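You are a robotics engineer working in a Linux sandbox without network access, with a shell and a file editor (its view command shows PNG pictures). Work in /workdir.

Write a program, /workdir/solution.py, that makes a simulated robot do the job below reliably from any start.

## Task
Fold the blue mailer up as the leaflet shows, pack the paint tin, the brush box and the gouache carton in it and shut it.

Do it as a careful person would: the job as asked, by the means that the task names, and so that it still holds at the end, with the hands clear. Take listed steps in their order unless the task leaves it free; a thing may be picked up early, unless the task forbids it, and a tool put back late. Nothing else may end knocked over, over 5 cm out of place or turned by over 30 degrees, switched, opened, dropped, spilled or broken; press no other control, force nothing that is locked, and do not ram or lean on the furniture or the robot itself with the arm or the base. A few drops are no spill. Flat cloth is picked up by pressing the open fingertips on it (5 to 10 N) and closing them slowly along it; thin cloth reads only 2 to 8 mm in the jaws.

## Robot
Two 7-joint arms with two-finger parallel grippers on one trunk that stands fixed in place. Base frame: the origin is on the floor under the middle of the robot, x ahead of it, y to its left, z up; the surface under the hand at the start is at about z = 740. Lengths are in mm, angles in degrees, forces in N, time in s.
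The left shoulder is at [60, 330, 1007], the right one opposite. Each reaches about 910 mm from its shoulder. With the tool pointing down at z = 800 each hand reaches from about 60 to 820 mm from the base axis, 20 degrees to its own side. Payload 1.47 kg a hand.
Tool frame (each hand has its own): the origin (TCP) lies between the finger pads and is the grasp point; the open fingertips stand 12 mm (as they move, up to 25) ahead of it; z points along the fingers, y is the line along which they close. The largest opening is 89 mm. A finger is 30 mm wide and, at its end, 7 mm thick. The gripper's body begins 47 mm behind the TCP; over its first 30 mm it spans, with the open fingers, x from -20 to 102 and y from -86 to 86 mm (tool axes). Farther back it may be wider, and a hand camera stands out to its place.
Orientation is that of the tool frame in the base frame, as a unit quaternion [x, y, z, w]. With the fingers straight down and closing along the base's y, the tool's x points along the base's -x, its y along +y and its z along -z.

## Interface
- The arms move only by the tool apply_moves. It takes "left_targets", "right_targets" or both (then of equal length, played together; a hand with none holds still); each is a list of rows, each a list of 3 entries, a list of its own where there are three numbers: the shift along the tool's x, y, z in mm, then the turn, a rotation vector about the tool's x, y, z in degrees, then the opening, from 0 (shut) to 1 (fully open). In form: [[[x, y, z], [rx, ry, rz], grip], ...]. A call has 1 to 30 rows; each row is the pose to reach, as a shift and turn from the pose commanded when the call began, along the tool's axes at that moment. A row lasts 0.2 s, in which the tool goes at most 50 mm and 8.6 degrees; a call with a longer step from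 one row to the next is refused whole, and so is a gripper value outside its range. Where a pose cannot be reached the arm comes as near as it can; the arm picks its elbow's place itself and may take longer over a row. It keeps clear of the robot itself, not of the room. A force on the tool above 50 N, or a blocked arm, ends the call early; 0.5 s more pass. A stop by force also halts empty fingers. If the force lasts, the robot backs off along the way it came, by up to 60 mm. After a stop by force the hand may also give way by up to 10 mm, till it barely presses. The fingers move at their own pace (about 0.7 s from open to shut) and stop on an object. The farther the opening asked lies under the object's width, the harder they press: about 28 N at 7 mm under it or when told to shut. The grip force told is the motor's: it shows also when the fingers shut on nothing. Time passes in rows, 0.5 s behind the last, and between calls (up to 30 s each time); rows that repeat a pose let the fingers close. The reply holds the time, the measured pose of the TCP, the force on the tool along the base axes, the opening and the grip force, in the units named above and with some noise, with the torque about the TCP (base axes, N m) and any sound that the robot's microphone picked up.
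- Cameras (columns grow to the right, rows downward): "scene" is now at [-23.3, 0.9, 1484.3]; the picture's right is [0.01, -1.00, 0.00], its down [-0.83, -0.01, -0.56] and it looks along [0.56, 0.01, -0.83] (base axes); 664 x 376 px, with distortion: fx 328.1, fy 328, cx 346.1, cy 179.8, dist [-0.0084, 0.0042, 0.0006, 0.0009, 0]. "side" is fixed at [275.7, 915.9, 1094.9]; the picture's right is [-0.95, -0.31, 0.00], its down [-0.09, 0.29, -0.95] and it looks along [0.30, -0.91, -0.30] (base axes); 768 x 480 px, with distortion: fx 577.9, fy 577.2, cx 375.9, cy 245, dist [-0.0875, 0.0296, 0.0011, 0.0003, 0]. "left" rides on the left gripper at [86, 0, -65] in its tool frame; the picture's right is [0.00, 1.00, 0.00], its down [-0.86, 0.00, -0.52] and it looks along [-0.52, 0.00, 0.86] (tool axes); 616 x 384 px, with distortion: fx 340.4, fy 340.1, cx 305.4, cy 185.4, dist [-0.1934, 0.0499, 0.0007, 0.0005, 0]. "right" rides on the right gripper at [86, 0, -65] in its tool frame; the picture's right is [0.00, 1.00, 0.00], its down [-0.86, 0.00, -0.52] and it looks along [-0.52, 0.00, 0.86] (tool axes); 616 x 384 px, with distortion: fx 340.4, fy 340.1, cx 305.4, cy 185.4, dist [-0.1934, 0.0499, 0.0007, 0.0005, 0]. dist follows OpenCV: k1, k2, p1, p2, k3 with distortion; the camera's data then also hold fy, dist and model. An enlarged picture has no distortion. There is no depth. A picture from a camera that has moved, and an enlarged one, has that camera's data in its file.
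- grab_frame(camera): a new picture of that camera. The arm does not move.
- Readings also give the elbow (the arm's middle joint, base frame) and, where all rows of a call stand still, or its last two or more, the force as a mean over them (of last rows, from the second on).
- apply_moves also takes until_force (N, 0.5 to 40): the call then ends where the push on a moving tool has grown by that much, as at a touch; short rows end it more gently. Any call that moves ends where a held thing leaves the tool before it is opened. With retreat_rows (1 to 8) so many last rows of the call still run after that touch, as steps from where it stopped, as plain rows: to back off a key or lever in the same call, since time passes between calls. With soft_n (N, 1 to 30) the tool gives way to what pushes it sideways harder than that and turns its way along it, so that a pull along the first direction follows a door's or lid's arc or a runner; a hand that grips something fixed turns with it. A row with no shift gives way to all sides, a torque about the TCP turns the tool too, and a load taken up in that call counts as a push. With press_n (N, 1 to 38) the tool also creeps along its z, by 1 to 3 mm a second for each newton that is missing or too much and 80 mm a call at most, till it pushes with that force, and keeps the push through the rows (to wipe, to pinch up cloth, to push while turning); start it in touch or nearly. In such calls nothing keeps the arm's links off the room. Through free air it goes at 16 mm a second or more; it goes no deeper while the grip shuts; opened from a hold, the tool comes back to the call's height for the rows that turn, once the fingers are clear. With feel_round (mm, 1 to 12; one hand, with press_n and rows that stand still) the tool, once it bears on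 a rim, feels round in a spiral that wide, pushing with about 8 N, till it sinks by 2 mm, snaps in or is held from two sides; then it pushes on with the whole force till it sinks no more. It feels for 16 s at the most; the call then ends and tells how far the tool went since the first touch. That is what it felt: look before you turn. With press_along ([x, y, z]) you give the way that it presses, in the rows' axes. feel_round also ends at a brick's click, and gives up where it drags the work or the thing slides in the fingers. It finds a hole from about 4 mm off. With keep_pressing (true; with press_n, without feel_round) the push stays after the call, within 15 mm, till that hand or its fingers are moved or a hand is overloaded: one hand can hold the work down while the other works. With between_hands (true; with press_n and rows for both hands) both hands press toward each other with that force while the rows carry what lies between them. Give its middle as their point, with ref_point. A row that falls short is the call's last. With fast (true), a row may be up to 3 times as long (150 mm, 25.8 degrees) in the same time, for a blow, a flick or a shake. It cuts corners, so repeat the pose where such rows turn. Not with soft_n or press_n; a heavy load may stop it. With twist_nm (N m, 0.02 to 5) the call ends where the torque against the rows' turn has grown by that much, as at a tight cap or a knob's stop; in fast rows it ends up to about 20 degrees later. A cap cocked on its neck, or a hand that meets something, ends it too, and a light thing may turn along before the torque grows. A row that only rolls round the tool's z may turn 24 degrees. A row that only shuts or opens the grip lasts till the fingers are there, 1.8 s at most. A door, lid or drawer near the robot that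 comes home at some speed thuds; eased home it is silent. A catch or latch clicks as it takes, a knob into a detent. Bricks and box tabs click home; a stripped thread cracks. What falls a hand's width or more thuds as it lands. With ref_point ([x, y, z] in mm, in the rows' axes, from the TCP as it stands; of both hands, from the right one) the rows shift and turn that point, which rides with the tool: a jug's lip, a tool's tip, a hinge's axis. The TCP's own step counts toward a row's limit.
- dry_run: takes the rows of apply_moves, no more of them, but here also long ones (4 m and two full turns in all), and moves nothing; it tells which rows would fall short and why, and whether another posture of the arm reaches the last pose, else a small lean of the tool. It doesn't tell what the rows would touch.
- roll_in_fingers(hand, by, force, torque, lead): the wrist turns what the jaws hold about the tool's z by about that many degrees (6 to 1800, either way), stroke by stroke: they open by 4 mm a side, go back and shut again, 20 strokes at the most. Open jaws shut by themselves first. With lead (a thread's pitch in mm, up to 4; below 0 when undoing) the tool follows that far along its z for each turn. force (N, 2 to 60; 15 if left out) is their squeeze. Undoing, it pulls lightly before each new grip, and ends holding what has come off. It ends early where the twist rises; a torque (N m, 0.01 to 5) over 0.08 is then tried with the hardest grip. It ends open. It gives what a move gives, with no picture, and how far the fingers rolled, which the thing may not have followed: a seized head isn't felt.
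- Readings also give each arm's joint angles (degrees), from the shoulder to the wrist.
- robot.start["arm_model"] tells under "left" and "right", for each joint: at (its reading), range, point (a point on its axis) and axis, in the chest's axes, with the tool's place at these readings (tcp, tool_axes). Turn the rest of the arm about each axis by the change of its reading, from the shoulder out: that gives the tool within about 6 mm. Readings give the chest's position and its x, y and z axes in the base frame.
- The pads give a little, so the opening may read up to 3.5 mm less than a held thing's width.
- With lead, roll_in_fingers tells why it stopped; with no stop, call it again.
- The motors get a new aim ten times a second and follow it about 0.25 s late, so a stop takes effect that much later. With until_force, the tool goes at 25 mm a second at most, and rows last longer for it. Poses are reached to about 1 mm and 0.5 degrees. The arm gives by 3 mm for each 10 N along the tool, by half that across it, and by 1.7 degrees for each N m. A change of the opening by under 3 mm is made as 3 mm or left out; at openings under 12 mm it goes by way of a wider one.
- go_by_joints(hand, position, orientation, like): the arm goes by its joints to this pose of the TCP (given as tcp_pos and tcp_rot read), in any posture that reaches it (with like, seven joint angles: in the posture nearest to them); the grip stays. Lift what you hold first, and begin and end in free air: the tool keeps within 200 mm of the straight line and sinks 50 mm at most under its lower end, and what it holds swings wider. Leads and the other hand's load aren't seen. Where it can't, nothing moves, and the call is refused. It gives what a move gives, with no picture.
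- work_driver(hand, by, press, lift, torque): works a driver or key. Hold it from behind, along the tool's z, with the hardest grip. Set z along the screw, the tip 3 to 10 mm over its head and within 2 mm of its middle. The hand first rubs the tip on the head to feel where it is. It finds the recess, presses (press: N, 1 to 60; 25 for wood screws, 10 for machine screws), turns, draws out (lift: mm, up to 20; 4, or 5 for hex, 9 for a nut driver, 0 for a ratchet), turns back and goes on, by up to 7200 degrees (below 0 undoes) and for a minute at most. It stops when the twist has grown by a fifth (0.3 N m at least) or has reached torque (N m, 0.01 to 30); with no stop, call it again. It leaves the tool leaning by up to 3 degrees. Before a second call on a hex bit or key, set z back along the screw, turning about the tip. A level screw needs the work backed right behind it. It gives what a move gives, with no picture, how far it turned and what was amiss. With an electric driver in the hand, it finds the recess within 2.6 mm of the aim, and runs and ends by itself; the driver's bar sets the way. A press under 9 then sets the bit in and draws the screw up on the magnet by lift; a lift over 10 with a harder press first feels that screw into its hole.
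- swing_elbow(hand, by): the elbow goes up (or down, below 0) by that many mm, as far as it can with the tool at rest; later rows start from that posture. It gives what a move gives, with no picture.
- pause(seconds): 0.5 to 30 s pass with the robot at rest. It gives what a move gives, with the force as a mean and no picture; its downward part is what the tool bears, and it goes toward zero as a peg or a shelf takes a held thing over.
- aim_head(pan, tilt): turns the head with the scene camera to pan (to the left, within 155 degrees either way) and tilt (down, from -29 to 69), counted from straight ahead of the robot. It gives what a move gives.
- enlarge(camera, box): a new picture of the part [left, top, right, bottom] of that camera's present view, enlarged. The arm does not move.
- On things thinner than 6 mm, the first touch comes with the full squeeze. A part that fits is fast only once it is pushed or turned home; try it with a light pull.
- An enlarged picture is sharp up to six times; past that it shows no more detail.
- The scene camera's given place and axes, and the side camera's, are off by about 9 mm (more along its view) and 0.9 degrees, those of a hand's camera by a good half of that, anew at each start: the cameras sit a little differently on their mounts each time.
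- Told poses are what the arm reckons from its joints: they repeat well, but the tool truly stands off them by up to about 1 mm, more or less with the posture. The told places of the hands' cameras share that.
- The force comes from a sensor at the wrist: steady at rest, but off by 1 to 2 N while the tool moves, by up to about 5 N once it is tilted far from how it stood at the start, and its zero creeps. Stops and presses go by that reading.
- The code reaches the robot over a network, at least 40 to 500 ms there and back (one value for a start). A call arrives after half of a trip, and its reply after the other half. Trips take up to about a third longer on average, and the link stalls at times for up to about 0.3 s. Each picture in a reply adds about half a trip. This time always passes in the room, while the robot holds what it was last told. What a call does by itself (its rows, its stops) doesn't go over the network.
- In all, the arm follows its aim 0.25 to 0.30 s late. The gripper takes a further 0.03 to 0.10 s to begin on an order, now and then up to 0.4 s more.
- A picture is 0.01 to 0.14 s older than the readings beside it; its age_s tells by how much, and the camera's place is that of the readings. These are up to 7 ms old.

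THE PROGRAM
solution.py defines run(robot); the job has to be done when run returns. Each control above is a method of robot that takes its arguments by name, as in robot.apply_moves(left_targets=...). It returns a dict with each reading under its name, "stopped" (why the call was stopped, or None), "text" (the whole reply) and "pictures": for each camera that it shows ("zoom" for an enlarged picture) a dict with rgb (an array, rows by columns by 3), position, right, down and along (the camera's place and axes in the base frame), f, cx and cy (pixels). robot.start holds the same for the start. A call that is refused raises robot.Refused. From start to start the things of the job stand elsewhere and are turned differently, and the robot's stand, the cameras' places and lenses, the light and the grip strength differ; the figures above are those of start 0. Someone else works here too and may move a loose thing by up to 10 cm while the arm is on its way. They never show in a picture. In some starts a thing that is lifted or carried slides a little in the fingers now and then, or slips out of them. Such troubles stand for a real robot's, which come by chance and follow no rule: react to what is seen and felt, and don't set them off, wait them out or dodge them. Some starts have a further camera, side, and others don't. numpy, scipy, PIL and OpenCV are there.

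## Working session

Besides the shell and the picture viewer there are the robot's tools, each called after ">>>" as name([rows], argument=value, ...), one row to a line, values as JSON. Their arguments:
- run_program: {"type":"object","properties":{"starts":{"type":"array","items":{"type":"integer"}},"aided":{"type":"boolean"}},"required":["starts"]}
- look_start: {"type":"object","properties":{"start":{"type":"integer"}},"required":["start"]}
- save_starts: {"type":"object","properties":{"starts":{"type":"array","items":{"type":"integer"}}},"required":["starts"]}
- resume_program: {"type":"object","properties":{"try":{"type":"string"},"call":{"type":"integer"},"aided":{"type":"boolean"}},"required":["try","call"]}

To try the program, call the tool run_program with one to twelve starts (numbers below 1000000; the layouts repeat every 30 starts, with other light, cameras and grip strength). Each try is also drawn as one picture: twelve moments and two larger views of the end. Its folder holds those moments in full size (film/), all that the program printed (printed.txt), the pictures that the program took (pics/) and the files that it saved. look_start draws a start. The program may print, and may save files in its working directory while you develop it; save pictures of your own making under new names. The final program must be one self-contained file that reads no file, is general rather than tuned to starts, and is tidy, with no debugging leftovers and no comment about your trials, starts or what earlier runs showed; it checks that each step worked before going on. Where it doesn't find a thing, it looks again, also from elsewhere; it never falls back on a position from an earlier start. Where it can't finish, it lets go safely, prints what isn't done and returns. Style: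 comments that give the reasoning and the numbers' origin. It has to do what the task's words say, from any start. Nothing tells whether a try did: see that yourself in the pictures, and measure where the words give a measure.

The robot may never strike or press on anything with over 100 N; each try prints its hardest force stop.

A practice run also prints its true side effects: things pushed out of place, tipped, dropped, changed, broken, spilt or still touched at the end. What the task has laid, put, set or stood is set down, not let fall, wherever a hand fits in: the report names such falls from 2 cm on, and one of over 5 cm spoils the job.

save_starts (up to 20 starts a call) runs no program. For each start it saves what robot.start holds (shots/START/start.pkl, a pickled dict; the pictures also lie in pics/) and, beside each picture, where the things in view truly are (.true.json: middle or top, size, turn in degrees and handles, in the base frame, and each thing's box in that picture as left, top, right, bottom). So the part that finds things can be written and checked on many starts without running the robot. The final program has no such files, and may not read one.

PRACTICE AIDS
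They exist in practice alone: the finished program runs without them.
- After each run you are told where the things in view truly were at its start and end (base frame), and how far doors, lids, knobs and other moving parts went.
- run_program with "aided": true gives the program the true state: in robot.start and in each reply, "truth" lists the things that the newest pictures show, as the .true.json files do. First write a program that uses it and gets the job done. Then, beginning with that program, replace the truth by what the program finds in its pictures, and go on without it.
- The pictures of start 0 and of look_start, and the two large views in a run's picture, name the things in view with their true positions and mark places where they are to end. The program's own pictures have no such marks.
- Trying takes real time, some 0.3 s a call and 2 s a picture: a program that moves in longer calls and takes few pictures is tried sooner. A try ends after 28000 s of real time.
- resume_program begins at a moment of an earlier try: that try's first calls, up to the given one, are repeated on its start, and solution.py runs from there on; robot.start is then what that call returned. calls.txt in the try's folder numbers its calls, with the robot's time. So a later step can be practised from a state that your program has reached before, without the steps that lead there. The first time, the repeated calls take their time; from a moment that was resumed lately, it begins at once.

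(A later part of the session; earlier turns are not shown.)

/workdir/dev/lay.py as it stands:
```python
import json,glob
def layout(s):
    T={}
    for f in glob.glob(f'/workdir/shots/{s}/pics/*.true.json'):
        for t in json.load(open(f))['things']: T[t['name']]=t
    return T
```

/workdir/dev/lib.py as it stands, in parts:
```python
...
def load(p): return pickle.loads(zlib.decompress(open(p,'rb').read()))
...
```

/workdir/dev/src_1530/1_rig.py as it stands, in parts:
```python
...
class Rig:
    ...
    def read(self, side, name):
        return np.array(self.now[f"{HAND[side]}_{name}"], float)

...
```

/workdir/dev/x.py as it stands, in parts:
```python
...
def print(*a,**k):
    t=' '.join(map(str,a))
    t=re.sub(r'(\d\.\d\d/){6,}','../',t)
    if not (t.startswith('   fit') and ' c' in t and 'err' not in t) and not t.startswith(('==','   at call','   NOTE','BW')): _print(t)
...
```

```bash
cd /workdir; cat src/4_job.py; cat dev/f.sh; cat dev/lib.py; cat dev/hook.py
```

```text
# --------------------------------------------------------------------- keeping track of the work

PLACE_SPREAD = dict(x=15, y=15, yaw=6)

# Where the mailer is to lie for a piece of work: the place that suits the arms best, the side of
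# the hand that holds it, the points (u, v) that the work comes low over, and a function that
# gives the work's ways at a place, each with the side of its hand.
Station = namedtuple("Station", "wish holder low ways")


class Hold(namedtuple("Hold", "side place facing", defaults=[LEFT])):
    """A hand on the front wall, near its own end of it; facing is its camera's side."""

    def pose(self, angle=90, r=46, gap=None, lift=0):
        """With the wall folded by that angle, and the fingertips r from its crease."""
        out = vec(0, -cos(angle), sin(angle))
        return self.place.pose(vec(68 * self.side, -HALF_V, MID + lift) + r * out, -out,
                               vec(self.facing, 0, 0), gap)

    def approach(self, angle):
        near = self.pose(angle, 95, 60)
        return [shifted(near, 40 * UP), near, self.pose(angle, 43, 60)]


class Job:
    """What is known of the mailer and the room, and which hand holds the mailer."""

    def __init__(self, robot):
        self.rig = Rig(robot)
        self.eyes = Eyes(self.rig)
        self.box = self.room = self.held = None
        self.locked = set()              # the sides whose walls are locked
        self.places = {}                 # the place chosen for each station
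        self.margin = 8                  # the score that the arms' ways are to have there
        self.dropped = False             # whether the good in hand slipped out of the fingers
        self.failures = 0                # of the present step

    @property
    def front_at_rest(self):
        """The head camera sees the front wall edge on, so its angle is better known than seen."""
        return 90 if self.locked else 58

    @property
    def fast(self):
        """The creases that the locked side walls hold square."""
        return {name: 90 for side in self.locked for name in Mailer.CREASES
                if name == "front" or name.startswith(HAND[side]) and "wing" not in name}

    def spread(self, box):
        """What may change between two looks: the place, and folded creases, which creep."""
        return {**PLACE_SPREAD, **{name: 4 for name in Mailer.CREASES if box[name] and name not in self.fast}}

    def expect(self, folds):
        self.box = self.box.but(folds)

    def match(self, box, folds, states):
        """Fit the mailer to a new picture.  It is in one of these states (sets of folds); the
        folds given, each with its spread, are in doubt and are sought widely.

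        Returns the fit's merit and the fit.
        """
        view = self.eyes.close_up(np.vstack([box.but(state).outline() for state in states]))
        view.ignore(self.room.lookup(self.room.blue, view.on_table()))
        guess = max((scan(box.but(state), view, folds) for state in states), key=partial(cover, view=view))
        # A far search can latch on to a panel's cut edge, and a near one can fall short.
        fits = [fit(guess, [view], {**self.spread(guess), **folds}, reaches) for reaches in (NEAR, FAR)]
        return max(((cover(found.body, view) * (1 + found.support / 5), found) for found in fits), key=first)

    def look(self, folds=None, states=({},)):
        """Bring the model up to date, and return it."""
        folds, box = folds or {}, self.box.but(self.fast)
        best = self.match(box, folds, states)
        if best[1].support < 0.7:        # it has been moved, or a panel has been bent
            wide, moved = self.eyes.grab("scene"), box
            for reach, turn in ((200, 60), (40, 10)):
                moved, _ = search(moved, wide, moved["x"] + vec(-reach, reach), moved["y"] + vec(-reach, reach),
                                  moved["yaw"] + np.linspace(-turn, turn, 13))
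            best = max(best, self.match(moved, folds, states), key=first)
        if best[1].support < 0.7:
            loose = {name: 12 for name in Mailer.CREASES if name not in self.fast}
            best = max(best, self.match(box.at(best[1].body.place), {**loose, **folds}, states), key=first)
        if best[1].support < 0.62:
            raise Trouble("the mailer does not look as it should")
        self.box = best[1].body
        return self.box

    def lookouts(self):
        """Wide views of the table, for as long as more are asked for: the head's, and the right
        hand's from above.  After two failures the head's comes last, since it may have misled."""
        order = [None, (470, -250), (470, 100), (650, -100)]
        for target in order if self.failures < 2 else order[1:] + order[:1]:
            if target:
                self.rig.fly(RIGHT, viewpoint(vec(*target, TABLE), -135, 0, 400))
                self.rig.pause(0.5)
            view = self.eyes.grab("right" if target else "scene")
            self.rig.park(RIGHT)
            yield view

    def true_up(self, side, looks, spread, reaches):
        """Use the mailer, a large target of known size, to find how the head's camera and one
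        hand's sit on their mounts.  Returns a wide view with that arm out of its parking place.

        A camera's offset shows when its hand turns, and its skew when the hand shifts or leans.
        """
        rig, eyes = self.rig, self.eyes
        views = [eyes.close_up(self.box.outline())]
        for azimuth, lean, aside in looks:
            for distance in (380, 330, 280):
                pose = viewpoint(self.box.place.world((0, 40, 0)) + (0, aside, 0), azimuth, lean, distance)
                if rig.plan(side, [pose]).score > 0:
                    rig.fly(side, pose)
                    rig.pause(0.5)
                    views.append(eyes.grab(HAND[side]))
                    break
        wide = eyes.grab("scene")
        rig.park(side)
        mounts = {view.camera: eyes.mounts[view.camera] for view in views}
        found = fit(self.box, views, spread, reaches, mounts)
        if found.support < 0.75 or max(found.doubt["x"], found.doubt["y"]) > 2:
            raise Trouble("the cameras disagree about the mailer")
        eyes.mounts.update(mounts)
        self.box = found.body
        return wide

    def confirm(self, place, slack=5):
        """A last look before a contact, since someone may have moved the mailer meanwhile.

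        The arms hide much of it by then, so it is enough that half of the rest is where it was.
        """
        _, found = self.match(self.box, {}, ({},))
        if found.support < 0.55 or (found.body.place.apart(place) > (slack, slack / 2)).any():
            raise Trouble("the mailer has been moved")
        self.box = found.body

    def room_at(self, place, shape):
        """How far points (u, v, w) of the mailer keep from other things and from the robot's
        stand, and its base from the table's edge."""
        points = place.world(shape)
        base = place.world([(u, v, 0) for u in (-HALF_U, HALF_U) for v in (-HALF_V, HALF_V)])
        return min(self.room.lookup(self.room.free, points).min(), points[:, 0].min() - 175,
                   self.room.lookup(self.room.inside, base).min() + 15)

    def shape(self):
        return self.box.place.local(self.box.outline())

    def choose_place(self, station):
        """The place nearest to the wished one with room round it and in the arms' joints."""
        wish, holder, low, ways = station
        shape, arms = np.vstack([self.shape(), at_height(low, 0)]), self.rig.arms
        places = [Place(wish.x + dx, wish.y + dy, wish.yaw + turn) for dx in range(-120, 121, 15)
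                  for dy in range(-90, 121, 30) for turn in (-14, -7, 0, 7, 14)]
        costs = [place.apart(wish) @ vec(1, 5) + 15 * max(0, 25 - self.room_at(place, shape)) for place in places]
        best = (np.inf, wish)
        for i in np.argsort(costs)[:25]:
            if costs[i] < best[0]:
                hold = Hold(holder, places[i])
                holding = arms[holder].plan(hold.approach(68) + [hold.pose()])
                if holding.postures is None:
                    continue
                balls = arms[holder].balls(holding.postures[-1], 0)
                scores = [holding.score] + [arms[side].plan(way, None if side == holder else balls).score
                                            for side, way in ways(places[i])]
                best = min(best, (costs[i] + 15 * max(0, self.margin - min(scores)), places[i]), key=first)
        return best[1]

    def place_for(self, station):
        if station.wish not in self.places:
            self.places[station.wish] = self.choose_place(station)
        return self.places[station.wish]

    def path(self, goal):
        """Places on the way to a goal, bent aside so that the mailer brushes nothing."""
        here, shape = self.box.place, self.shape()
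        start = vec(here.x, here.y, here.yaw)
        change = vec(goal.x - here.x, goal.y - here.y, wrap(goal.yaw - here.yaw))

        def places(bend):
            return [Place(*(start + change * t + 4 * t * (1 - t) * vec(*bend)))
                    for t in np.linspace(0, 1, 13)]

        def cost(bend):
            tight = [max(0, 20 - self.room_at(place, shape)) for place in places(bend)]
            return np.linalg.norm(bend) + 10 * sum(tight)

        return places(min(itertools.product((0, -30, -60, -90), (0, -40, 40, 80), (0, -15, 15)), key=cost))

    def carrying(self, hold):
        """The way of a hand that slides the mailer to its place, with the front a little raised."""
        angle = min(self.front_at_rest + 20, 90)
        return [hold._replace(place=place).pose(angle, 49) for place in self.path(hold.place)] + [hold.pose()]

    def taking(self, hold):
        """The way of a hand to the front wall, and on with it."""
        here = hold._replace(place=self.box.place)
        return here.approach(min(self.front_at_rest + 13, 90)) + self.carrying(hold)

    def hold(self, station, folds=None, states=({},)):
        """Have the mailer at a station, held by its upright front wall.  The folds and states are
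        those that an earlier try may have left it in."""
        rig, hold = self.rig, Hold(station.holder, self.place_for(station))
        if self.held and self.held.side != hold.side:
            # The mailer changes hands where the new one is to hold it, if the old one gets there.
            side, bring = self.held.side, self.held._replace(place=hold.place)
            postures = rig.arms[side].follow(rig.read(side, "joint angles"), self.carrying(bring))
            if postures is not None and rig.arms[side].rate(postures) > 0:
                self.carry(bring)
            self.leave_wall()
        if self.held:
            if self.held != hold:
                self.carry(hold)
            return
        self.look(folds, states)
        if rig.plan(hold.side, self.taking(hold)).score < 0:       # then the other hand brings it
            self.take_wall(max((Hold(-hold.side, hold.place, facing) for facing in HAND),
                               key=lambda other: rig.plan(other.side, self.taking(other)).score))
            self.leave_wall()
            self.look()
        self.take_wall(hold)

    def take_wall(self, hold):
        rig, side, place = self.rig, hold.side, self.box.place
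        way = self.taking(hold)
        rig.park(-side)
        rig.fly(side, *way)
        rig.go(side, way[1])
        self.confirm(place)
        rig.go(side, way[2], STAY, step=20)
        rig.grip(side, "the front wall", CARD)
        self.carry(hold)

    def carry(self, hold):
        self.rig.park(-hold.side)
        way = self.carrying(hold)
        self.held = None
        self.rig.go(hold.side, *way, step=25, turn=6)
        self.held = hold
        self.box = self.box.at(hold.place).but({"front": 90})
        self.confirm(hold.place, 12)             # it may have shifted a little in the fingers

    def leave_wall(self):
        """Ease the wall back to where it rests, so that it does not flick the mailer, and let go."""
        hold, self.held = self.held, None
        above, near, on = hold.approach(min(self.front_at_rest + 13, 90))
        self.rig.go(hold.side, on._replace(gap=None), turn=6)
        self.rig.release(hold.side, 60)
        self.rig.go(hold.side, near, above)
        self.expect({"front": self.front_at_rest})
        self.rig.park(hold.side)

    def settle(self, station, folds=None, states=({},)):
        """Look at the finished tray, and slide it back to its station if it is off it."""
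        box, goal = self.look(folds, states), self.place_for(station)
        if (box.place.apart(goal) > (12, 3)).any() and box.slope < 110:       # else the lid is in the way
            self.slide(goal)
            self.look(folds)
        return self.box

    def slide(self, goal):
        """Slide the tray by a side wall.  The hand leans to the front, clear of an upright lid."""
        rig, start = self.rig, self.box.place

        def on_wall(place, side, w, gap=None):
            return place.pose((99 * side, -24, w), vec(0, sin(30), -cos(30)), vec(0, -1, 0), gap)

        path = self.path(goal)
        ways = {side: [drawn_back(on_wall(start, side, 52, 36), back) for back in (110, 50, 0)]
                + [on_wall(place, side, 54) for place in path] + [on_wall(goal, side, 52)] for side in HAND}
        side = max(ways, key=lambda side: rig.plan(side, ways[side]).score)
        way = ways[side]
        rig.go(side, jaws(36))
        rig.fly(side, *way)
        rig.go(side, way[1])
        self.confirm(start)
        rig.go(side, way[2], STAY, step=20)
        rig.grip(side, "the side wall", SIDE_WALL, 3)
        rig.go(side, *way[3:], STAY, step=20, turn=5)
        self.box = self.box.at(goal)
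        rig.release(side, 36)
        rig.go(side, drawn_back(rig.told[side], 110))
        rig.park(side)

    def make_room(self):
        """After an arm fell short: have the places chosen anew, with more to spare."""
        self.places.clear()
        self.margin += 4

    def let_go(self):
        """After trouble: open the hands, draw them back along their fingers, and park them."""
        rig = self.rig

        def withdraw(side):
            if self.held and self.held.side == side and side in rig.holds:
                self.leave_wall()
            elif rig.spot(side)[2] < TABLE + 220 and not rig.parked(side):
                empty = rig.opening(side) < 1.2
                rig.release(side, 0 if empty else min(rig.opening(side) + 25, FULL))
                rig.ease_off(side, -70 * rig.told[side].R[:, 2])

        def rise(side):
            if rig.spot(side)[2] < TABLE + 220 and not rig.parked(side):
                rig.ease_off(side, 40 * UP)

        holder = self.held.side if self.held else LEFT
        for side, action in (*itertools.product((-holder, holder), (withdraw, rise)),
                             (-holder, rig.park), (holder, rig.park), (-holder, rig.park)):
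            try:
                action(side)
            except Trouble as trouble:
                print(f"While letting go: {trouble}")
        self.held = None
#!/bin/bash
# f.sh RUN from to [sed-extra]
awk -v a=$2 -v b=$3 '$1>=a && $1<=b' /workdir/runs/$1/trace.txt | sed "s/ lid=[-0-9]*//; s/ [LR]LW=[-0-9]*//g; $4" | cut -c1-160
import glob,json,pickle,time,sys
exec(compile(''.join(open(_f).read() for _f in sorted(glob.glob('/workdir/src/[0-9]_*.py'))),'/workdir/solution.py','exec'))
from PIL import Image
np.set_printoptions(precision=1,suppress=True,linewidth=200)
exec(open('/workdir/dev/lay.py').read())
class StartOnly:
    Refused=type('Refused',(Exception,),{})
    def __init__(s,n): s.start=pickle.load(open(f'/workdir/shots/{n}/start.pkl','rb'))
def overlay(view,body,scale=1,all_=False):
    im=np.clip(view.raw*(140/np.median(view.raw))**0.7,0,255).astype(np.uint8); im[view.open<0.5]=im[view.open<0.5]*0.75
    im=cv2.resize(im,None,fx=scale,fy=scale,interpolation=cv2.INTER_CUBIC)
    F=body.faces(); pairs,n=view.rim(F); P=view.project(np.vstack(F))
    px=lambda p:tuple(int(c*16) for c in (p+0.5)*scale-0.5)
    if all_:
        for i in view.shown(F): cv2.polylines(im,[np.array([px(p) for p in view.project(F[i])],np.int32)],True,(255,160,0),1,cv2.LINE_AA,4)
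    if len(pairs):
        m=P[pairs].mean(1); d=view.edges(body.colour,m,n,4)
        for a,e in zip(m,d): cv2.circle(im,px(a),18,(255,0,0) if np.isnan(e) else (255,255,0) if abs(e)>1.5 else (0,255,0),-1,cv2.LINE_AA,4)
    return im
def sheet(ims,cols,w,out='/workdir/view/m.png',labels=None):
    h=int(w*0.6); W=np.zeros((h*((len(ims)+cols-1)//cols),w*cols,3),np.uint8)
    for i,im in enumerate(ims):
        s=min(w/im.shape[1],h/im.shape[0]); im=cv2.resize(im,(int(im.shape[1]*s),int(im.shape[0]*s)),interpolation=cv2.INTER_AREA)
        if labels: cv2.putText(im,str(labels[i]),(3,13),0,0.45,(255,255,0),1,cv2.LINE_AA)
        W[h*(i//cols):,w*(i%cols):][:im.shape[0],:im.shape[1]]=im
    Image.fromarray(W).save(out)
import zlib
def load(p): return pickle.loads(zlib.decompress(open(p,'rb').read()))
def unpack_view(d,mounts,colours):
    v=object.__new__(View); v.camera=d['camera']; v.raw=cv2.imdecode(np.frombuffer(d['png'],np.uint8),-1).astype(np.float32); v.told=d['told']; v.focal=d['focal']; v.centre=d['centre']; v.lens=d['lens']; v.open=cv2.imdecode(np.frombuffer(d['open'],np.uint8),-1).astype(np.float32)/255
    v.remount(mounts[v.camera]); v.balance(colours[v.camera]); return v
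def room_pic(room,view):
    im=sample(view.raw,view.project(room.grid)); im=np.clip(im*(140/np.median(view.raw))**0.7,0,255).astype(np.uint8)
    im=cv2.resize(im,None,fx=2,fy=2); 
    for m,c in (((room.inside>0).astype(np.uint8),(0,255,0)),(room.taken,(255,0,0))):
        cs,_=cv2.findContours(cv2.resize(m,None,fx=2,fy=2,interpolation=cv2.INTER_NEAREST),cv2.RETR_LIST,cv2.CHAIN_APPROX_NONE); cv2.drawContours(im,cs,-1,c,1)
    return np.ascontiguousarray(im[::-1,::-1])

def getlook(p):
    D=load(p); V=[unpack_view(d,D['mounts'],D['colours']) for d in D['views']]
    b={'blue':Mailer(0,0,0),'red':TIN,'green':BRUSH_BOX,'white':CARTON,'paper':CARTON}[D['kind']]
    return D,V,b.but(D['prior']),b.but(D['found'])

def getjob(p):
    S=load(p); r=type('R',(),dict(start={**S['now'],**S['start']}))(); job=Job(r)
    job.box=Mailer(0,0,0).but(S['box']); job.room=object.__new__(Room); job.room.__dict__.update(S['room'],grid=table_grid(Room.X,Room.Y,Room.CELL))
    job.rig.arms[RIGHT].bound=min(-445,S['room']['right_end']+45); job.rig.things=lambda:[job.box.balls(),job.room.balls]; job.S=S
    return job
def why(arm,way,other=None):
    p=arm.plan(way,other)
    if p.postures is None: return 'unreachable'
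    Q=p.postures; B=[arm.balls(q,max(w.gap or 0 for w in way)) for q in Q]; m=np.minimum(Q-arm.low,arm.high-Q).min(0)
    return f"score {p.score:.0f} jnt{m.argmin()+1} {m.min():.0f} elb {Q[:,3].min():.0f} swing {Q[np.abs(Q[:,2]).argmax(),2]:.0f} wall {min(map(arm.wall_room,B)):.0f}"+(f" apart {min(clearance(b,other) for b in B):.0f}" if other is not None else '')


# ---- dev hook
import pickle as _pk, base64 as _b64, zlib as _zl
np.set_printoptions(precision=1, suppress=True, linewidth=200)
import builtins as _bi
def print(*a,**k):
    t=' '.join(map(str,a)); open('log.txt','a').write(t+'\n')
    if VERB or not t.startswith(('   fit','==','   NOTE')) and 'left the tool' not in t or 'hardest' in t or 'thud' in t or 'leant' in t: _bi.print(t)
TRUTH={}; STATE=None; FIRST=0; LAST=99; VERB=1; MOM=0; LOOKS=[]
TN={'front':'front wall','back':'back wall','flap':'tuck flap','left wing':'left lid wing','right wing':'right lid wing'}
ab=lambda n:''.join(w[0] for w in n.split()).upper() if ' ' in n else n
class Proxy:
    def __init__(s,r): s._r=r; s.start=dict(r.start); s.Refused=r.Refused; s.n=0; s.t=0; s.hp=''; s.note(r.start)
    def note(s,o):
        s.t=o.get('time_s',s.t)
        for t in o.get('truth',[]): TRUTH[t['name'].replace('blue mailer ','')]=dict(t,at=s.n)
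    def __getattr__(s,n):
        f=getattr(s._r,n)
        def g(**k):
            try: o=f(**k)
            except s.Refused as e: print('   REFUSED',s.n,n,str(e)[:150]); raise
            s.n+=1; s.note(o)
            if o.get('stopped') and 'as much as' not in o['stopped']: print('   STOP',s.n,o['stopped'][:130])
            for l in o['text'].splitlines():
                if l.startswith('heard') or 'out of reach' in l or 'leant' in l or ('hardest press' in l and l!=s.hp): print('   NOTE',s.n,l[:200])
                if 'hardest press' in l: s.hp=l
            if 'left_force' in o:
                wr=JOB.rig.arms[RIGHT].wall_room(JOB.rig.arms[RIGHT].balls(np.array(o['right_joint angles']),o['right_opening']))
                if wr<-6 and s.n>1: print(f'   WALL {s.n} {wr:.0f}')
            if 'left_force' in o and JOB.box:
                P=JOB.box.place; ff=lambda x:','.join(f'{a:.0f}' for a in x); m=TRUTH.get('blue mailer'); line=f"{s.n} {n[:5]} {s.t:.0f}s"
                for h in ('left','right'):
                    tip=P.local(o[h+'_tcp_pos']+Rotation.from_quat(o[h+'_tcp_rot']).apply([0,0,24]))
                    if np.linalg.norm(tip)<330: line+=f" |{h[0]} {ff(tip)} F{ff(P.R.T@o[h+'_force'])} g{o[h+'_opening']:.0f}"+(f" M{ff(100*P.R.T@o[h+'_moment'])} G{o[h+'_grip_force']:.0f}" if MOM else '')
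                line+=' | '+' '.join(sorted(f"{ab(n)}={t['now']:.0f}" for n,t in TRUTH.items() if 'now' in t and abs(t['now'])>1.5 and t['at']==s.n))
                if m and m['at']==s.n: line+=f" @{ff(P.local(m['centre']))} {m['yaw']-P.yaw:.0f}"+(f" t{m['tilt']}" if m['tilt'] else '')
                open('trace.txt','a').write(line+'\n')
            return o
        return g
def save(name,obj): open(name,'wb').write(_zl.compress(_pk.dumps(obj),1))
def pack_view(v):
    return dict(camera=v.camera,png=cv2.imencode('.png',v.raw.astype(np.uint8))[1].tobytes(),told=v.told,focal=v.focal,centre=v.centre,lens=v.lens,open=cv2.imencode('.png',(v.open*255).astype(np.uint8))[1].tobytes())
GN={'red':'paint tin','green':'brush box','white':'gouache carton','paper':'gouache carton'}
def versus(b,names):
    if isinstance(b,Good):
        t=TRUTH.get(GN[b.colour]); return 'no truth' if not t else f"{b.colour} err {vec(*(b.middle-t['centre']),wrap(b['yaw']-t['yaw'],180))}"+('' if t['at']>=JOB.rig.robot.n-1 else ' old')
    m=TRUTH.get('blue mailer'); o=f"({b['x']:.0f},{b['y']:.0f},{b['yaw']:.0f})"
    if m: o+=f" e({b['x']-m['centre'][0]:.0f},{b['y']-m['centre'][1]:.0f},{b['yaw']-m['yaw']:.0f})"+(f"t{m['tilt']}" if m['tilt'] else '')+('' if m['at']>=JOB.rig.robot.n-1 else 'old')
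    for n in names:
        if n in b.CUT and (names[n]!=4 or abs(b[n]-TRUTH.get(TN.get(n,n),{'now':b[n]})['now'])>6 and TRUTH[TN.get(n,n)]['at']>=JOB.rig.robot.n-1): t=TRUTH.get(TN.get(n,n)); o+=f" {ab(n)}={b[n]:.0f}"+(f"/{t['now']:.0f}"+('' if t['at']>=JOB.rig.robot.n-1 else '?') if t else '')
    return o
_fit=fit; LASTFIT=[]
def fit(body,views,spread,*a,**k):
    f=_fit(body,views,spread,*a,**k)
    if not isinstance(body,Good): print(f'   fit {JOB.rig.robot.n} s{f.support:.2f} c{cover(f.body,views[0])/100:.0f}',versus(f.body,spread))
    if not a or a[0]!=FAR or len(views)>1 or cover(f.body,views[0])>cover(LASTFIT[0].body,views[0]): keep(body,views,spread,f)
    LASTFIT[:]=[f]; return f
def keep(body,views,spread,f):
    save(f'look_{JOB.rig.robot.n:03d}.pkl',dict(views=[pack_view(v) for v in views],mounts=dict(JOB.eyes.mounts),colours=JOB.eyes.colours,kind=body.colour,prior=body.values,expected=JOB.box.values if JOB.box else None,found=f.body.values,spread=spread,truth=TRUTH,n=JOB.rig.robot.n))
_refind=refind
def refind(guesses,views,reach,spread,*a):
    global fit
    L=[]; outer=fit
    def fit(*a,**k): L.append(_fit(*a,**k)); return L[-1]
    try: return _refind(guesses,views,reach,spread,*a)
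    finally:
        fit=outer; f=max(L[:-1],key=lambda f:f.support); keep(guesses[0],views,spread,f); t=TRUTH.get(GN[f.body.colour],{})
        print(f'   fit {JOB.rig.robot.n}',views[-1].camera,'/'.join(f'{x.support:.2f}' for x in L),versus(f.body,spread),f"p{f.body['pitch']:.0f} r{f.body['roll']:.0f} /{t.get('tilt')}")
def angles(): return ' '.join(sorted(f"{ab(n)}={t['now']:.0f}" for n,t in TRUTH.items() if 'now' in t and abs(t['now'])>1.5))
P3=lambda p:(p.x,p.y,p.yaw)
def dump(job):
    h=job.eyes.head; r=job.room.__dict__
    return dict(n=job.rig.robot.n,start={k:job.rig.robot.start[k] for k in ('arm_model','chest position','chest axes')},now={k:v for k,v in job.rig.now.items() if k.startswith(('left_','right_'))},
      box=job.box.values,room={k:(v.astype(np.int16) if k in('inside','free') else v) for k,v in r.items() if k!='grid'},mounts=job.eyes.mounts,colours=job.eyes.colours,
      head=dict(camera='scene',raw=np.zeros(h.raw.shape,np.uint8),told=h.told,focal=h.focal,centre=h.centre,lens=h.lens),told={k:tuple(v) for k,v in job.rig.told.items()},holds=job.rig.holds,
      held=job.held and (job.held.side,P3(job.held.place),job.held.facing),places={P3(k):P3(v) for k,v in job.places.items()},
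      rest={k:v for k,v in job.__dict__.items() if k not in('rig','eyes','box','room','held','places')},truth=TRUTH)
def restore(r,S):
    r.start={**S['now'],**S['start'],**r.start}; r.n=S['n']; job=Job(r); TRUTH.update({**S['truth'],**TRUTH})
    job.box=Mailer(0,0,0).but(S['box']); job.room=object.__new__(Room); job.room.__dict__.update(S['room'],grid=table_grid(Room.X,Room.Y,Room.CELL))
    job.rig.arms[RIGHT].bound=min(-445,S['room'].get('right_end',Room.Y[0]+5*np.percentile(np.argmax(S['room']['inside'][65:130]>0,axis=1),75))+45)
    job.eyes.mounts=S['mounts']; job.eyes.colours=S['colours']; job.eyes.head=object.__new__(View); job.eyes.head.__dict__.update(S['head'])
    job.rig.told={k:Pose(*v) for k,v in S['told'].items()}; job.rig.holds=S['holds']; job.__dict__.update({k:v for k,v in S['rest'].items() if k!='front_at_rest'}); job.locked=S['rest'].get('locked',{s for s in HAND if job.box[HAND[s]+' outer wall']>80}); job.rig.things=lambda:[job.box.balls(),job.room.balls]
    W={P3(s.wish):s.wish for s in (BACK_STATION,PACK_STATION,*SIDE_STATIONS.values())}; job.places={W[k]:Place(*v) for k,v in S['places'].items() if k in W}
    if S['held']: side,p,f=S['held']; job.held=Hold(side,next((q for q in job.places.values() if P3(q)==p),Place(*p)),f)
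    return job
_run=run; _Job=Job
def run(robot):
    global JOB,Job,STEPS
    r=Proxy(robot); JOB=restore(r,_pk.loads(_zl.decompress(_b64.b64decode(STATE)))) if STATE else Job(r); Job=lambda robot:JOB
    def wrapped(k,name,step):
        def f(job):
            try: step(job)
            except Trouble: print('   at call',r.n,angles()); raise
            except Exception: import traceback; print(traceback.format_exc()[-900:]); raise
            if job.room: save(f'state_{k+1}.pkl',dump(job))
            print(f'== {k} {name[-24:]} n={r.n} t={r.t:.0f}',angles() if VERB>1 else '')
        return f
    STEPS=[(name,wrapped(k,name,step)) for k,(name,step) in enumerate(STEPS)][FIRST:LAST]
    _run(r); print(angles())
```

```bash
cd /workdir; head -40 runs/106_start104/log.txt; dev/f.sh 106_start104 10 62
```

```text
   fit 5 s0.68 c1094 (449,303,-122) e(20,1,-1)
   fit 17 s1.00 c1105 (430,303,-121) e(1,1,-0)
== 0 finding the mailer n=17 t=27 
   fit 18 s1.00 c1106 (430,303,-121) e(1,1,-0) front=1/0
   fit 18 s1.00 c1106 (430,303,-121) e(1,1,-0) front=1/0
   fit 24 s0.80 c177 (431,303,-121) e(2,1,-0)
   fit 24 s0.80 c177 (431,303,-121) e(2,1,-0)
   STOP 42 stopped in row 2 (left hand): the force on the tool passed its limit at 50 N (the readings are from after the stop); the commanded
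   at call 42 FW=7
Trouble in folding up the front wall: stopped in row 2 (left hand): the force on the tool passed its limit at 50 N (the readings are from after the stop); the commanded pose is now the measured one.
   NOTE 44 right hand out of reach, approached as far as the arm can: row 2 (row 2: the arm would meet the other arm; short by 5.0 mm and 0.0 degrees)
While letting go: a pose was out of reach
   NOTE 45 right hand out of reach, approached as far as the arm can: row 1 (row 1: the arm would meet the other arm; short by 20.0 mm and 0.0 degrees)
While letting go: a pose was out of reach
   fit 51 s1.00 c1094 (433,301,-121) e(1,0,0) front=11/10
   fit 51 s1.00 c1094 (433,301,-121) e(1,0,0) front=11/10
   fit 57 s0.78 c155 (433,301,-121) e(1,0,0)
   fit 57 s0.78 c155 (433,301,-121) e(1,0,0)
   fit 85 s1.00 c958 (429,302,-121) e(0,0,0) front=61/60
   fit 85 s1.00 c958 (429,302,-121) e(0,0,0) front=61/60
== 1 olding up the front wall n=85 t=173 
   fit 86 s1.00 c955 (430,303,-121) e(1,1,0) back=-1/0 lid=1/-0? LW=0/-0
   fit 86 s1.00 c955 (430,303,-121) e(1,1,0) back=-1/0 lid=1/-0? LW=0/-0
   fit 89 s0.83 c127 (429,301,-121) e(-0,-1,0)
   fit 89 s0.81 c127 (429,301,-121) e(-0,-1,0)
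   fit 93 s0.99 c533 (424,245,-66) e(2,2,0)
   fit 93 s0.99 c533 (424,245,-66) e(2,2,0)
   fit 94 s0.98 c530 (424,245,-66) e(2,2,0) LW=0/-0? back=-1/-0 lid=2/-0?
   fit 94 s0.98 c530 (424,245,-66) e(2,2,0) LW=0/-0? back=-1/-0 lid=2/-0?
   fit 113 s0.83 c649 (425,244,-66) e(3,1,-0) back=86/89 lid=-15/-19 LBE=-27/-35 LW=3/-1 RBE=-26/-35
   fit 113 s0.82 c649 (425,244,-66) e(3,1,-0) back=85/89 lid=-15/-19 LBE=-28/-35 LW=4/-1 RBE=-26/-35
== 2 folding up the back wall n=113 t=245 
   fit 117 s0.80 c333 (416,229,-112) e(2,2,-0) RBE=-26/-35
   fit 117 s0.88 c347 (416,229,-112) e(2,2,-0) RBE=-26/-35
   fit 130 s0.91 c348 (416,229,-112) e(2,2,-0) LFE=80/81 LBE=80/79 RBE=-26/-35
   fit 130 s0.91 c348 (416,229,-112) e(2,2,-0) LFE=80/81 LBE=80/79 RBE=-26/-35
== 3 folding in the left ears n=130 t=306 
   fit 132 s0.94 c289 (476,328,-112) e(1,2,0) RBE=-26/-35
   fit 132 s0.94 c289 (476,328,-112) e(1,2,0) RBE=-26/-35
   fit 137 s0.92 c930 (476,327,-112) e(1,2,0)
10 go_by 18s |l -25,68,271 F0,-0,0 g89 |  @12,-17,1 1
11 pause 19s |l -25,68,271 F-0,0,0 g89 |  @12,-17,1 1
13 go_by 23s |l 62,80,272 F0,0,0 g89 |  @12,-17,1 1
14 pause 24s |l 62,80,272 F0,0,0 g89 |  @12,-17,1 1
17 go_by 27s |  @12,-17,1 1
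19 apply 30s |l -148,-137,260 F0,-0,-0 g0 |  @1,-1,1 0
20 go_by 37s |l -148,-137,260 F0,0,0 g0 |r 45,-147,86 F-0,-0,0 g0 |  @1,-1,1 0
21 apply 39s |l -148,-137,260 F0,-0,0 g0 |r 45,-148,25 F0,0,0 g0 |  @1,-1,1 0
22 go_by 42s |l 49,31,72 F0,-0,0 g0 |r 45,-148,25 F0,0,0 g0 |  @1,-1,1 0
23 apply 44s |l 49,31,28 F0,-0,-0 g0 |r 45,-148,25 F0,0,0 g0 |  @1,-1,1 0
25 apply 46s |l 49,30,13 F1,-0,-0 g0 |r 45,-145,7 F-0,0,0 g0 |  @1,-1,1 0
26 apply 48s |l 49,31,5 F0,-0,1 g0 |r 45,-145,8 F0,0,0 g0 |  @1,-1,1 0
27 apply 50s |l 49,31,5 F1,-0,1 g0 |r 45,-145,-0 F-0,0,0 g0 |  @1,-1,1 0
28 apply 52s |l 49,31,4 F2,-4,12 g0 |r 45,-145,-0 F0,-0,-0 g0 |  @1,-1,1 0
29 apply 54s |l 49,31,4 F2,-5,22 g0 |r 45,-145,0 F0,-0,0 g0 |  @1,-1,1 0
30 apply 55s |l 49,31,4 F1,-2,26 g0 |r 45,-145,0 F0,0,-0 g0 |  @1,-1,1 0
31 apply 57s |l 49,31,4 F2,0,27 g0 |r 45,-145,0 F0,-0,0 g0 |  @1,-1,1 0
32 apply 58s |l 49,31,4 F1,8,25 g0 |r 45,-145,0 F0,-0,-0 g0 |  @1,-1,1 0
33 apply 60s |l 49,31,4 F1,9,26 g0 |r 45,-145,0 F0,0,0 g0 |  @1,-1,1 0
34 apply 62s |l 49,30,4 F1,9,26 g0 |r 46,-137,0 F-1,-4,1 g0 |  @1,-1,1 0
35 apply 64s |l 49,30,4 F1,9,26 g0 |r 46,-137,0 F-2,-11,1 g0 |  @1,-1,1 0
36 apply 66s |l 49,30,4 F1,9,26 g0 |r 46,-136,0 F-2,-14,1 g0 |  @1,-1,1 0
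37 apply 67s |l 49,30,4 F1,9,26 g0 |r 46,-136,0 F3,-16,4 g0 |  @1,-1,1 0
38 apply 68s |l 49,30,4 F1,9,26 g0 |r 46,-136,0 F-3,-17,1 g0 |  @1,-1,1 0
39 apply 70s |l 49,31,3 F1,9,26 g0 |r 46,-136,0 F2,-17,3 g0 |  @1,-1,1 0
40 apply 77s |l 49,30,4 F1,9,26 g0 |r 45,-112,50 F3,-10,6 g0 | FW=48 @1,-1,1 0
41 apply 78s |l 49,30,4 F1,9,26 g0 |r 45,-112,50 F3,-10,6 g0 | FW=48 @1,-1,1 0
42 apply 80s |l 48,30,5 F1,1,4 g0 |r 68,-127,12 F-1,-5,3 g0 | FW=7 @1,1,1 0
43 apply 81s |l 49,31,5 F0,0,3 g0 |r 67,-121,12 F0,-0,1 g0 | FW=6 @1,2,1 0
44 apply 82s |l 49,31,5 F0,0,3 g0 |r 66,-127,33 F0,-0,-0 g0 | FW=10 @1,2,1 0
45 apply 83s |l 49,31,5 F0,0,3 g0 |r 66,-126,33 F0,0,0 g0 | FW=10 @1,2,1 0
46 apply 84s |l 49,31,5 F0,0,3 g0 |r 66,-126,33 F0,0,0 g0 | FW=10 @1,2,1 0
47 apply 86s |l 28,49,68 F0,0,-0 g0 |r 66,-126,33 F0,0,0 g0 | FW=10 @1,2,1 0
48 apply 87s |l 29,49,108 F1,-0,-0 g0 |r 66,-126,33 F0,0,0 g0 | FW=10 @1,2,1 0
49 go_by 91s |l 29,49,108 F0,-0,-0 g0 | FW=10 @1,2,1 0
50 go_by 93s |l -147,-136,259 F0,0,-0 g0 | FW=10 @1,2,1 0
52 apply 96s |l -149,-138,260 F0,0,0 g0 | FW=10 @1,-0,1 -0
53 go_by 102s |r 45,-149,84 F0,0,-0 g0 | FW=10 @1,-0,1 -0
54 apply 103s |l -149,-138,260 F0,0,-0 g0 |r 45,-148,25 F0,0,-0 g0 | FW=10 @1,-0,1 -0
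55 go_by 105s |l 49,30,72 F0,-0,-0 g0 |r 45,-149,26 F-0,0,0 g0 | FW=10 @1,-0,1 -0
56 apply 106s |l 49,31,27 F0,-0,-0 g0 |r 45,-148,26 F0,0,0 g0 | FW=10 @1,-0,1 -0
58 apply 108s |l 49,30,13 F0,-0,-0 g0 |r 46,-145,8 F0,0,0 g0 | FW=10 @1,-1,1 -0
59 apply 110s |l 49,30,6 F1,-0,1 g0 |r 46,-145,8 F-0,1,0 g0 | FW=10 @1,-1,1 -0
60 apply 112s |l 49,30,6 F1,-0,0 g0 |r 46,-145,-0 F0,0,0 g0 | FW=10 @1,-1,1 -0
61 apply 114s |l 48,31,4 F1,-1,9 g1 |r 46,-145,0 F0,0,0 g0 | FW=10 @1,-1,1 -0
62 apply 116s |l 48,32,3 F1,-4,21 g2 |r 46,-145,0 F-0,0,-0 g0 | FW=10 @2,-0,1 -0
```

```bash
cd /workdir; grep -n "moved" -B8 -A4 runs/106_start93/log.txt | head -50;  grep -n "moved" -B8 -A4 runs/106_start98/log.txt | head -50; tail -60 src/6_pack.py
```

```text
49-   STOP 154 stopped in row 7 (right hand): the held thing left the tool; the commanded pose is now the measured one
50-   STOP 155 stopped in row 10 (right hand): the held thing left the tool; the commanded pose is now the measured one
51-   fit 163 s0.93 c612 (477,308,-113) e(3,-1,-0)t1 ROW=91/90? RWT=87/88? RIW=93/91
52-   fit 163 s0.96 c612 (477,308,-113) e(3,-1,-0)t1 ROW=91/90? RWT=87/88? RIW=93/91
53-== 5 king the right side wall n=163 t=384 
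54-   fit 165 s0.95 c624 (463,245,-106) e(2,-1,0)
55-   fit 165 s0.93 c625 (463,246,-106) e(2,-0,0)
56-   at call 165 BW=88 FW=89 LBE=81 LFE=81 RBE=90 RFE=90 RIW=91 ROW=90 RWT=88 lid=-9
57:Trouble in locking the left side wall: the mailer has been moved.
58-   fit 170 s0.96 c749 (463,245,-106) e(2,-1,0) LFE=80/81 LBE=84/81 LOW=-1/0 LWT=2/-0 LIW=-0/-0
59-   fit 170 s0.95 c749 (463,245,-106) e(2,-1,0) LFE=80/81 LBE=84/81 LOW=-1/0 LWT=2/-0 LIW=-0/-0
60-   fit 173 s0.96 c203 (463,246,-106) e(2,-0,0)
61-   fit 173 s0.95 c203 (463,246,-106) e(2,-0,0)
40-   fit 130 s0.93 c806 (480,299,-112) e(4,-1,0)t2 RFE=80/79 RBE=84/83 ROW=-2/0? RWT=2/0? RIW=2/0?
41-   NOTE 147 heard: click, click
42-   fit 154 s0.96 c622 (480,300,-112) e(3,-2,-0)t1 ROW=90/90? RWT=87/89? RIW=93/90
43-   fit 154 s0.96 c622 (480,300,-112) e(3,-2,-0)t1 ROW=90/90? RWT=87/89? RIW=93/90
44-== 5 king the right side wall n=154 t=366 
45-   fit 156 s0.96 c604 (441,214,-112) e(3,-0,0)
46-   fit 156 s0.90 c607 (442,214,-112) e(4,-0,0)
47-   at call 156 BW=88 FW=89 LBE=83 LFE=79 RBE=90 RFE=90 RIW=90 ROW=90 RWT=89 lid=-12
48:Trouble in locking the left side wall: the mailer has been moved.
49-   fit 161 s0.98 c739 (440,213,-112) e(3,-1,0) LFE=80/79 LBE=87/83 LOW=-1/0 LWT=1/0 LIW=1/0
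50-   fit 161 s0.96 c740 (440,213,-112) e(3,-1,0) LFE=80/79 LBE=87/83 LOW=-1/0 LWT=2/0 LIW=2/0
51-   fit 164 s0.94 c182 (440,213,-112) e(3,-1,0)
52-   fit 164 s0.94 c182 (440,213,-112) e(3,-1,0)
    unloaded = rig.read(LEFT, "force")
    rig.touch(LEFT, steadying(97, 55))
    rig.exert({LEFT: unloaded + 13 * UP})
    # The lid's slope, the flap's fold, and where the finger bears on it: the flap's tip passes
    # the rim 10 mm inside the front wall.  What an earlier try has done already is left out.
    tuck = [on_flap(*corner) for corner in ((108, 77, 44), (120, 86, 42), (135, 98, 38), (142, 106, 35),
                                            (150, 111, 30), (158, 108, 23)) if corner[0] > box.slope]
    home = [on_top(*corner) for corner in ((163, 62), (170, 78), (178, 85), (180, 85, 3), (180, 85, 6))
            if corner[0] >= min(box.slope, 180)]
    start = on_flap(box.slope, box["flap"], 45) if box.slope < 150 else on_top(box.slope, 62, -8)
    tuck = tuck if box.slope < 150 else [start]
    rig.go(RIGHT, jaws(gap))
    rig.fly(RIGHT, shifted(start, place.R @ (150, 0, 70)), start, *tuck[::2], home[-1])
    rig.go(RIGHT, shifted(start, 60 * UP), start, STAY)
    rig.go(RIGHT, *tuck, step=6)
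    rig.go(RIGHT, *home, STAY, step=4)
    rig.pause(8)
    rig.go(RIGHT, on_top(180, 85, -70), step=10)
    rig.go(LEFT, steadying(110, 110), steadying(160, 170))
    job.expect({"lid": 90, "flap": 90, "left wing": 92, "right wing": 92})
    rig.park_both()
    if job.look({"lid": 10}).slope < 174:
        raise Trouble(f"the lid stands {180 - job.box.slope:.0f} degrees open")


# ----------------------------------------------------------------------------------- the job

TRIES = 6

STEPS = (
    ("finding the mailer", survey),
    ("folding up the front wall", fold_front),
    ("folding up the back wall", fold_back),
    *((f"folding in the {HAND[side]} ears", partial(fold_ears, side=side)) for side in (LEFT, RIGHT)),
    *((f"locking the {HAND[side]} side wall", partial(lock_side, side=side)) for side in (RIGHT, LEFT)),
    ("opening the lid wide", open_lid),
    ("measuring the tray", true_up_again),
    *((f"packing {good.name}", partial(pack, good=good)) for good in GOODS),
    ("folding the tuck flap", fold_flap),
    ("folding the lid's wings", fold_wings),
    ("shutting the lid", shut_lid))


def run(robot):
    job = Job(robot)
    for number, (name, step) in enumerate(STEPS):
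        for failures in range(TRIES):
            job.failures = failures
            try:
                step(job)
                break
            except (Trouble, ValueError, IndexError, cv2.error) as trouble:      # or a fit broke down
                print(f"Trouble in {name}: {trouble}.")
                job.let_go()
                if isinstance(trouble, OutOfReach):
                    job.make_room()
        else:
            print("Not done: " + ", ".join(name for name, _ in STEPS[number:]) + ".")
            return
    print("The mailer is folded, packed and shut.")
```

```bash
cd /workdir; dev/f.sh 106_start93 161 170; dev/f.sh 106_start98 152 161; python3 - <<'P'
exec(open('dev/lib.py').read())
for r in ('93','98'):
    S=load(f'runs/106_start{r}/state_6.pkl'); print(S['places'],S['held'],S['told'][-1][0],S['told'][1][0])
    S=load(f'runs/106_start{r}/state_7.pkl'); print(S['places'],S['held'])
P
```

```text
161 apply 381s |l -74,-68,48 F-0,-0,-1 g3 |r 149,-54,135 F-1,-0,1 g27 | BW=88 FW=90 LBE=81 LFE=81 RFE=90 RIW=91 ROW=90 RWT=88 @-7,-8,3 -1 t1
162 go_by 384s |l -74,-68,48 F-0,-0,-0 g3 | BW=88 FW=90 LBE=81 LFE=81 RFE=90 RIW=91 @-7,-8,3 -1 t1
164 apply 389s |l 11,-59,50 F-2,-1,5 g3 | BW=88 FW=89 LBE=81 LFE=81 RFE=90 RIW=91 RWT=88 @63,10,1 7
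166 apply 390s |l -77,-64,50 F-0,-4,13 g3 | BW=88 FW=90 LBE=81 LFE=81 RFE=90 RIW=91 RWT=88 @-16,-3,1 -1
167 apply 392s |l -77,-64,50 F-0,-0,0 g60 | BW=88 FW=90 LBE=81 LFE=81 RFE=90 RIW=91 RWT=88 @-16,-3,1 -1
168 apply 393s |l -75,-65,136 F-0,-0,-0 g60 | BW=88 FW=90 LBE=81 LFE=81 RFE=90 RWT=88 @-16,-3,1 -1
169 go_by 397s | BW=88 FW=90 LBE=81 LFE=81 RWT=88 @-16,-3,1 -1
152 apply 363s |l -69,-66,47 F-0,-0,-0 g3 |r 149,-54,134 F-0,1,-0 g27 | BW=88 FW=89 LBE=83 LFE=79 RFE=90 RIW=90 ROW=90 RWT=89 @-2,-5,3 -0 t1
153 go_by 366s |l -69,-66,46 F0,-0,-0 g3 | BW=88 FW=89 LBE=83 LFE=79 RFE=90 RIW=90 @-2,-4,3 -0 t1
155 apply 370s |l 42,-69,49 F-1,-0,5 g3 | BW=88 FW=89 LBE=83 LFE=79 RFE=90 RIW=90 RWT=89 @96,-6,2 0
157 apply 372s |l -70,-60,48 F-2,-3,12 g3 | BW=88 FW=90 LBE=83 LFE=79 RFE=90 RIW=90 RWT=89 @-16,2,1 0
158 apply 374s |l -69,-60,48 F0,-0,0 g60 | BW=88 FW=90 LBE=83 LFE=79 RFE=90 RIW=90 RWT=89 @-16,1,1 0
159 apply 376s |l -69,-62,134 F0,0,-0 g60 | BW=88 FW=90 LBE=83 LFE=79 RFE=90 RIW=90 RWT=89 @-16,1,1 0
160 go_by 380s | BW=88 FW=90 LBE=83 LFE=79 @-16,1,1 0
{(450.0, 245.0, -66.0): (480.0, 245.0, -66.0), (430.0, 230.0, -112.0): (460.0, 230.0, -105.0), (475.0, 300.0, -112.0): (475.0, 300.0, -112.0)} (-1, (475.0, 300.0, -112.0), -1) [443.5 386.1 811.5] [ 400. -320. 1044.]
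{(450.0, 245.0, -66.0): (480.0, 245.0, -66.0), (430.0, 230.0, -112.0): (460.0, 230.0, -105.0), (475.0, 300.0, -112.0): (475.0, 300.0, -112.0)} (1, (460.0, 230.0, -105.0), -1)
{(450.0, 245.0, -66.0): (450.0, 245.0, -66.0), (430.0, 230.0, -112.0): (430.0, 200.0, -112.0), (475.0, 300.0, -112.0): (475.0, 300.0, -112.0)} (-1, (475.0, 300.0, -112.0), -1) [443.5 386.1 811.5] [ 400. -320. 1044.]
{(450.0, 245.0, -66.0): (450.0, 245.0, -66.0), (430.0, 230.0, -112.0): (430.0, 200.0, -112.0), (475.0, 300.0, -112.0): (475.0, 300.0, -112.0)} (1, (430.0, 200.0, -112.0), -1)
```

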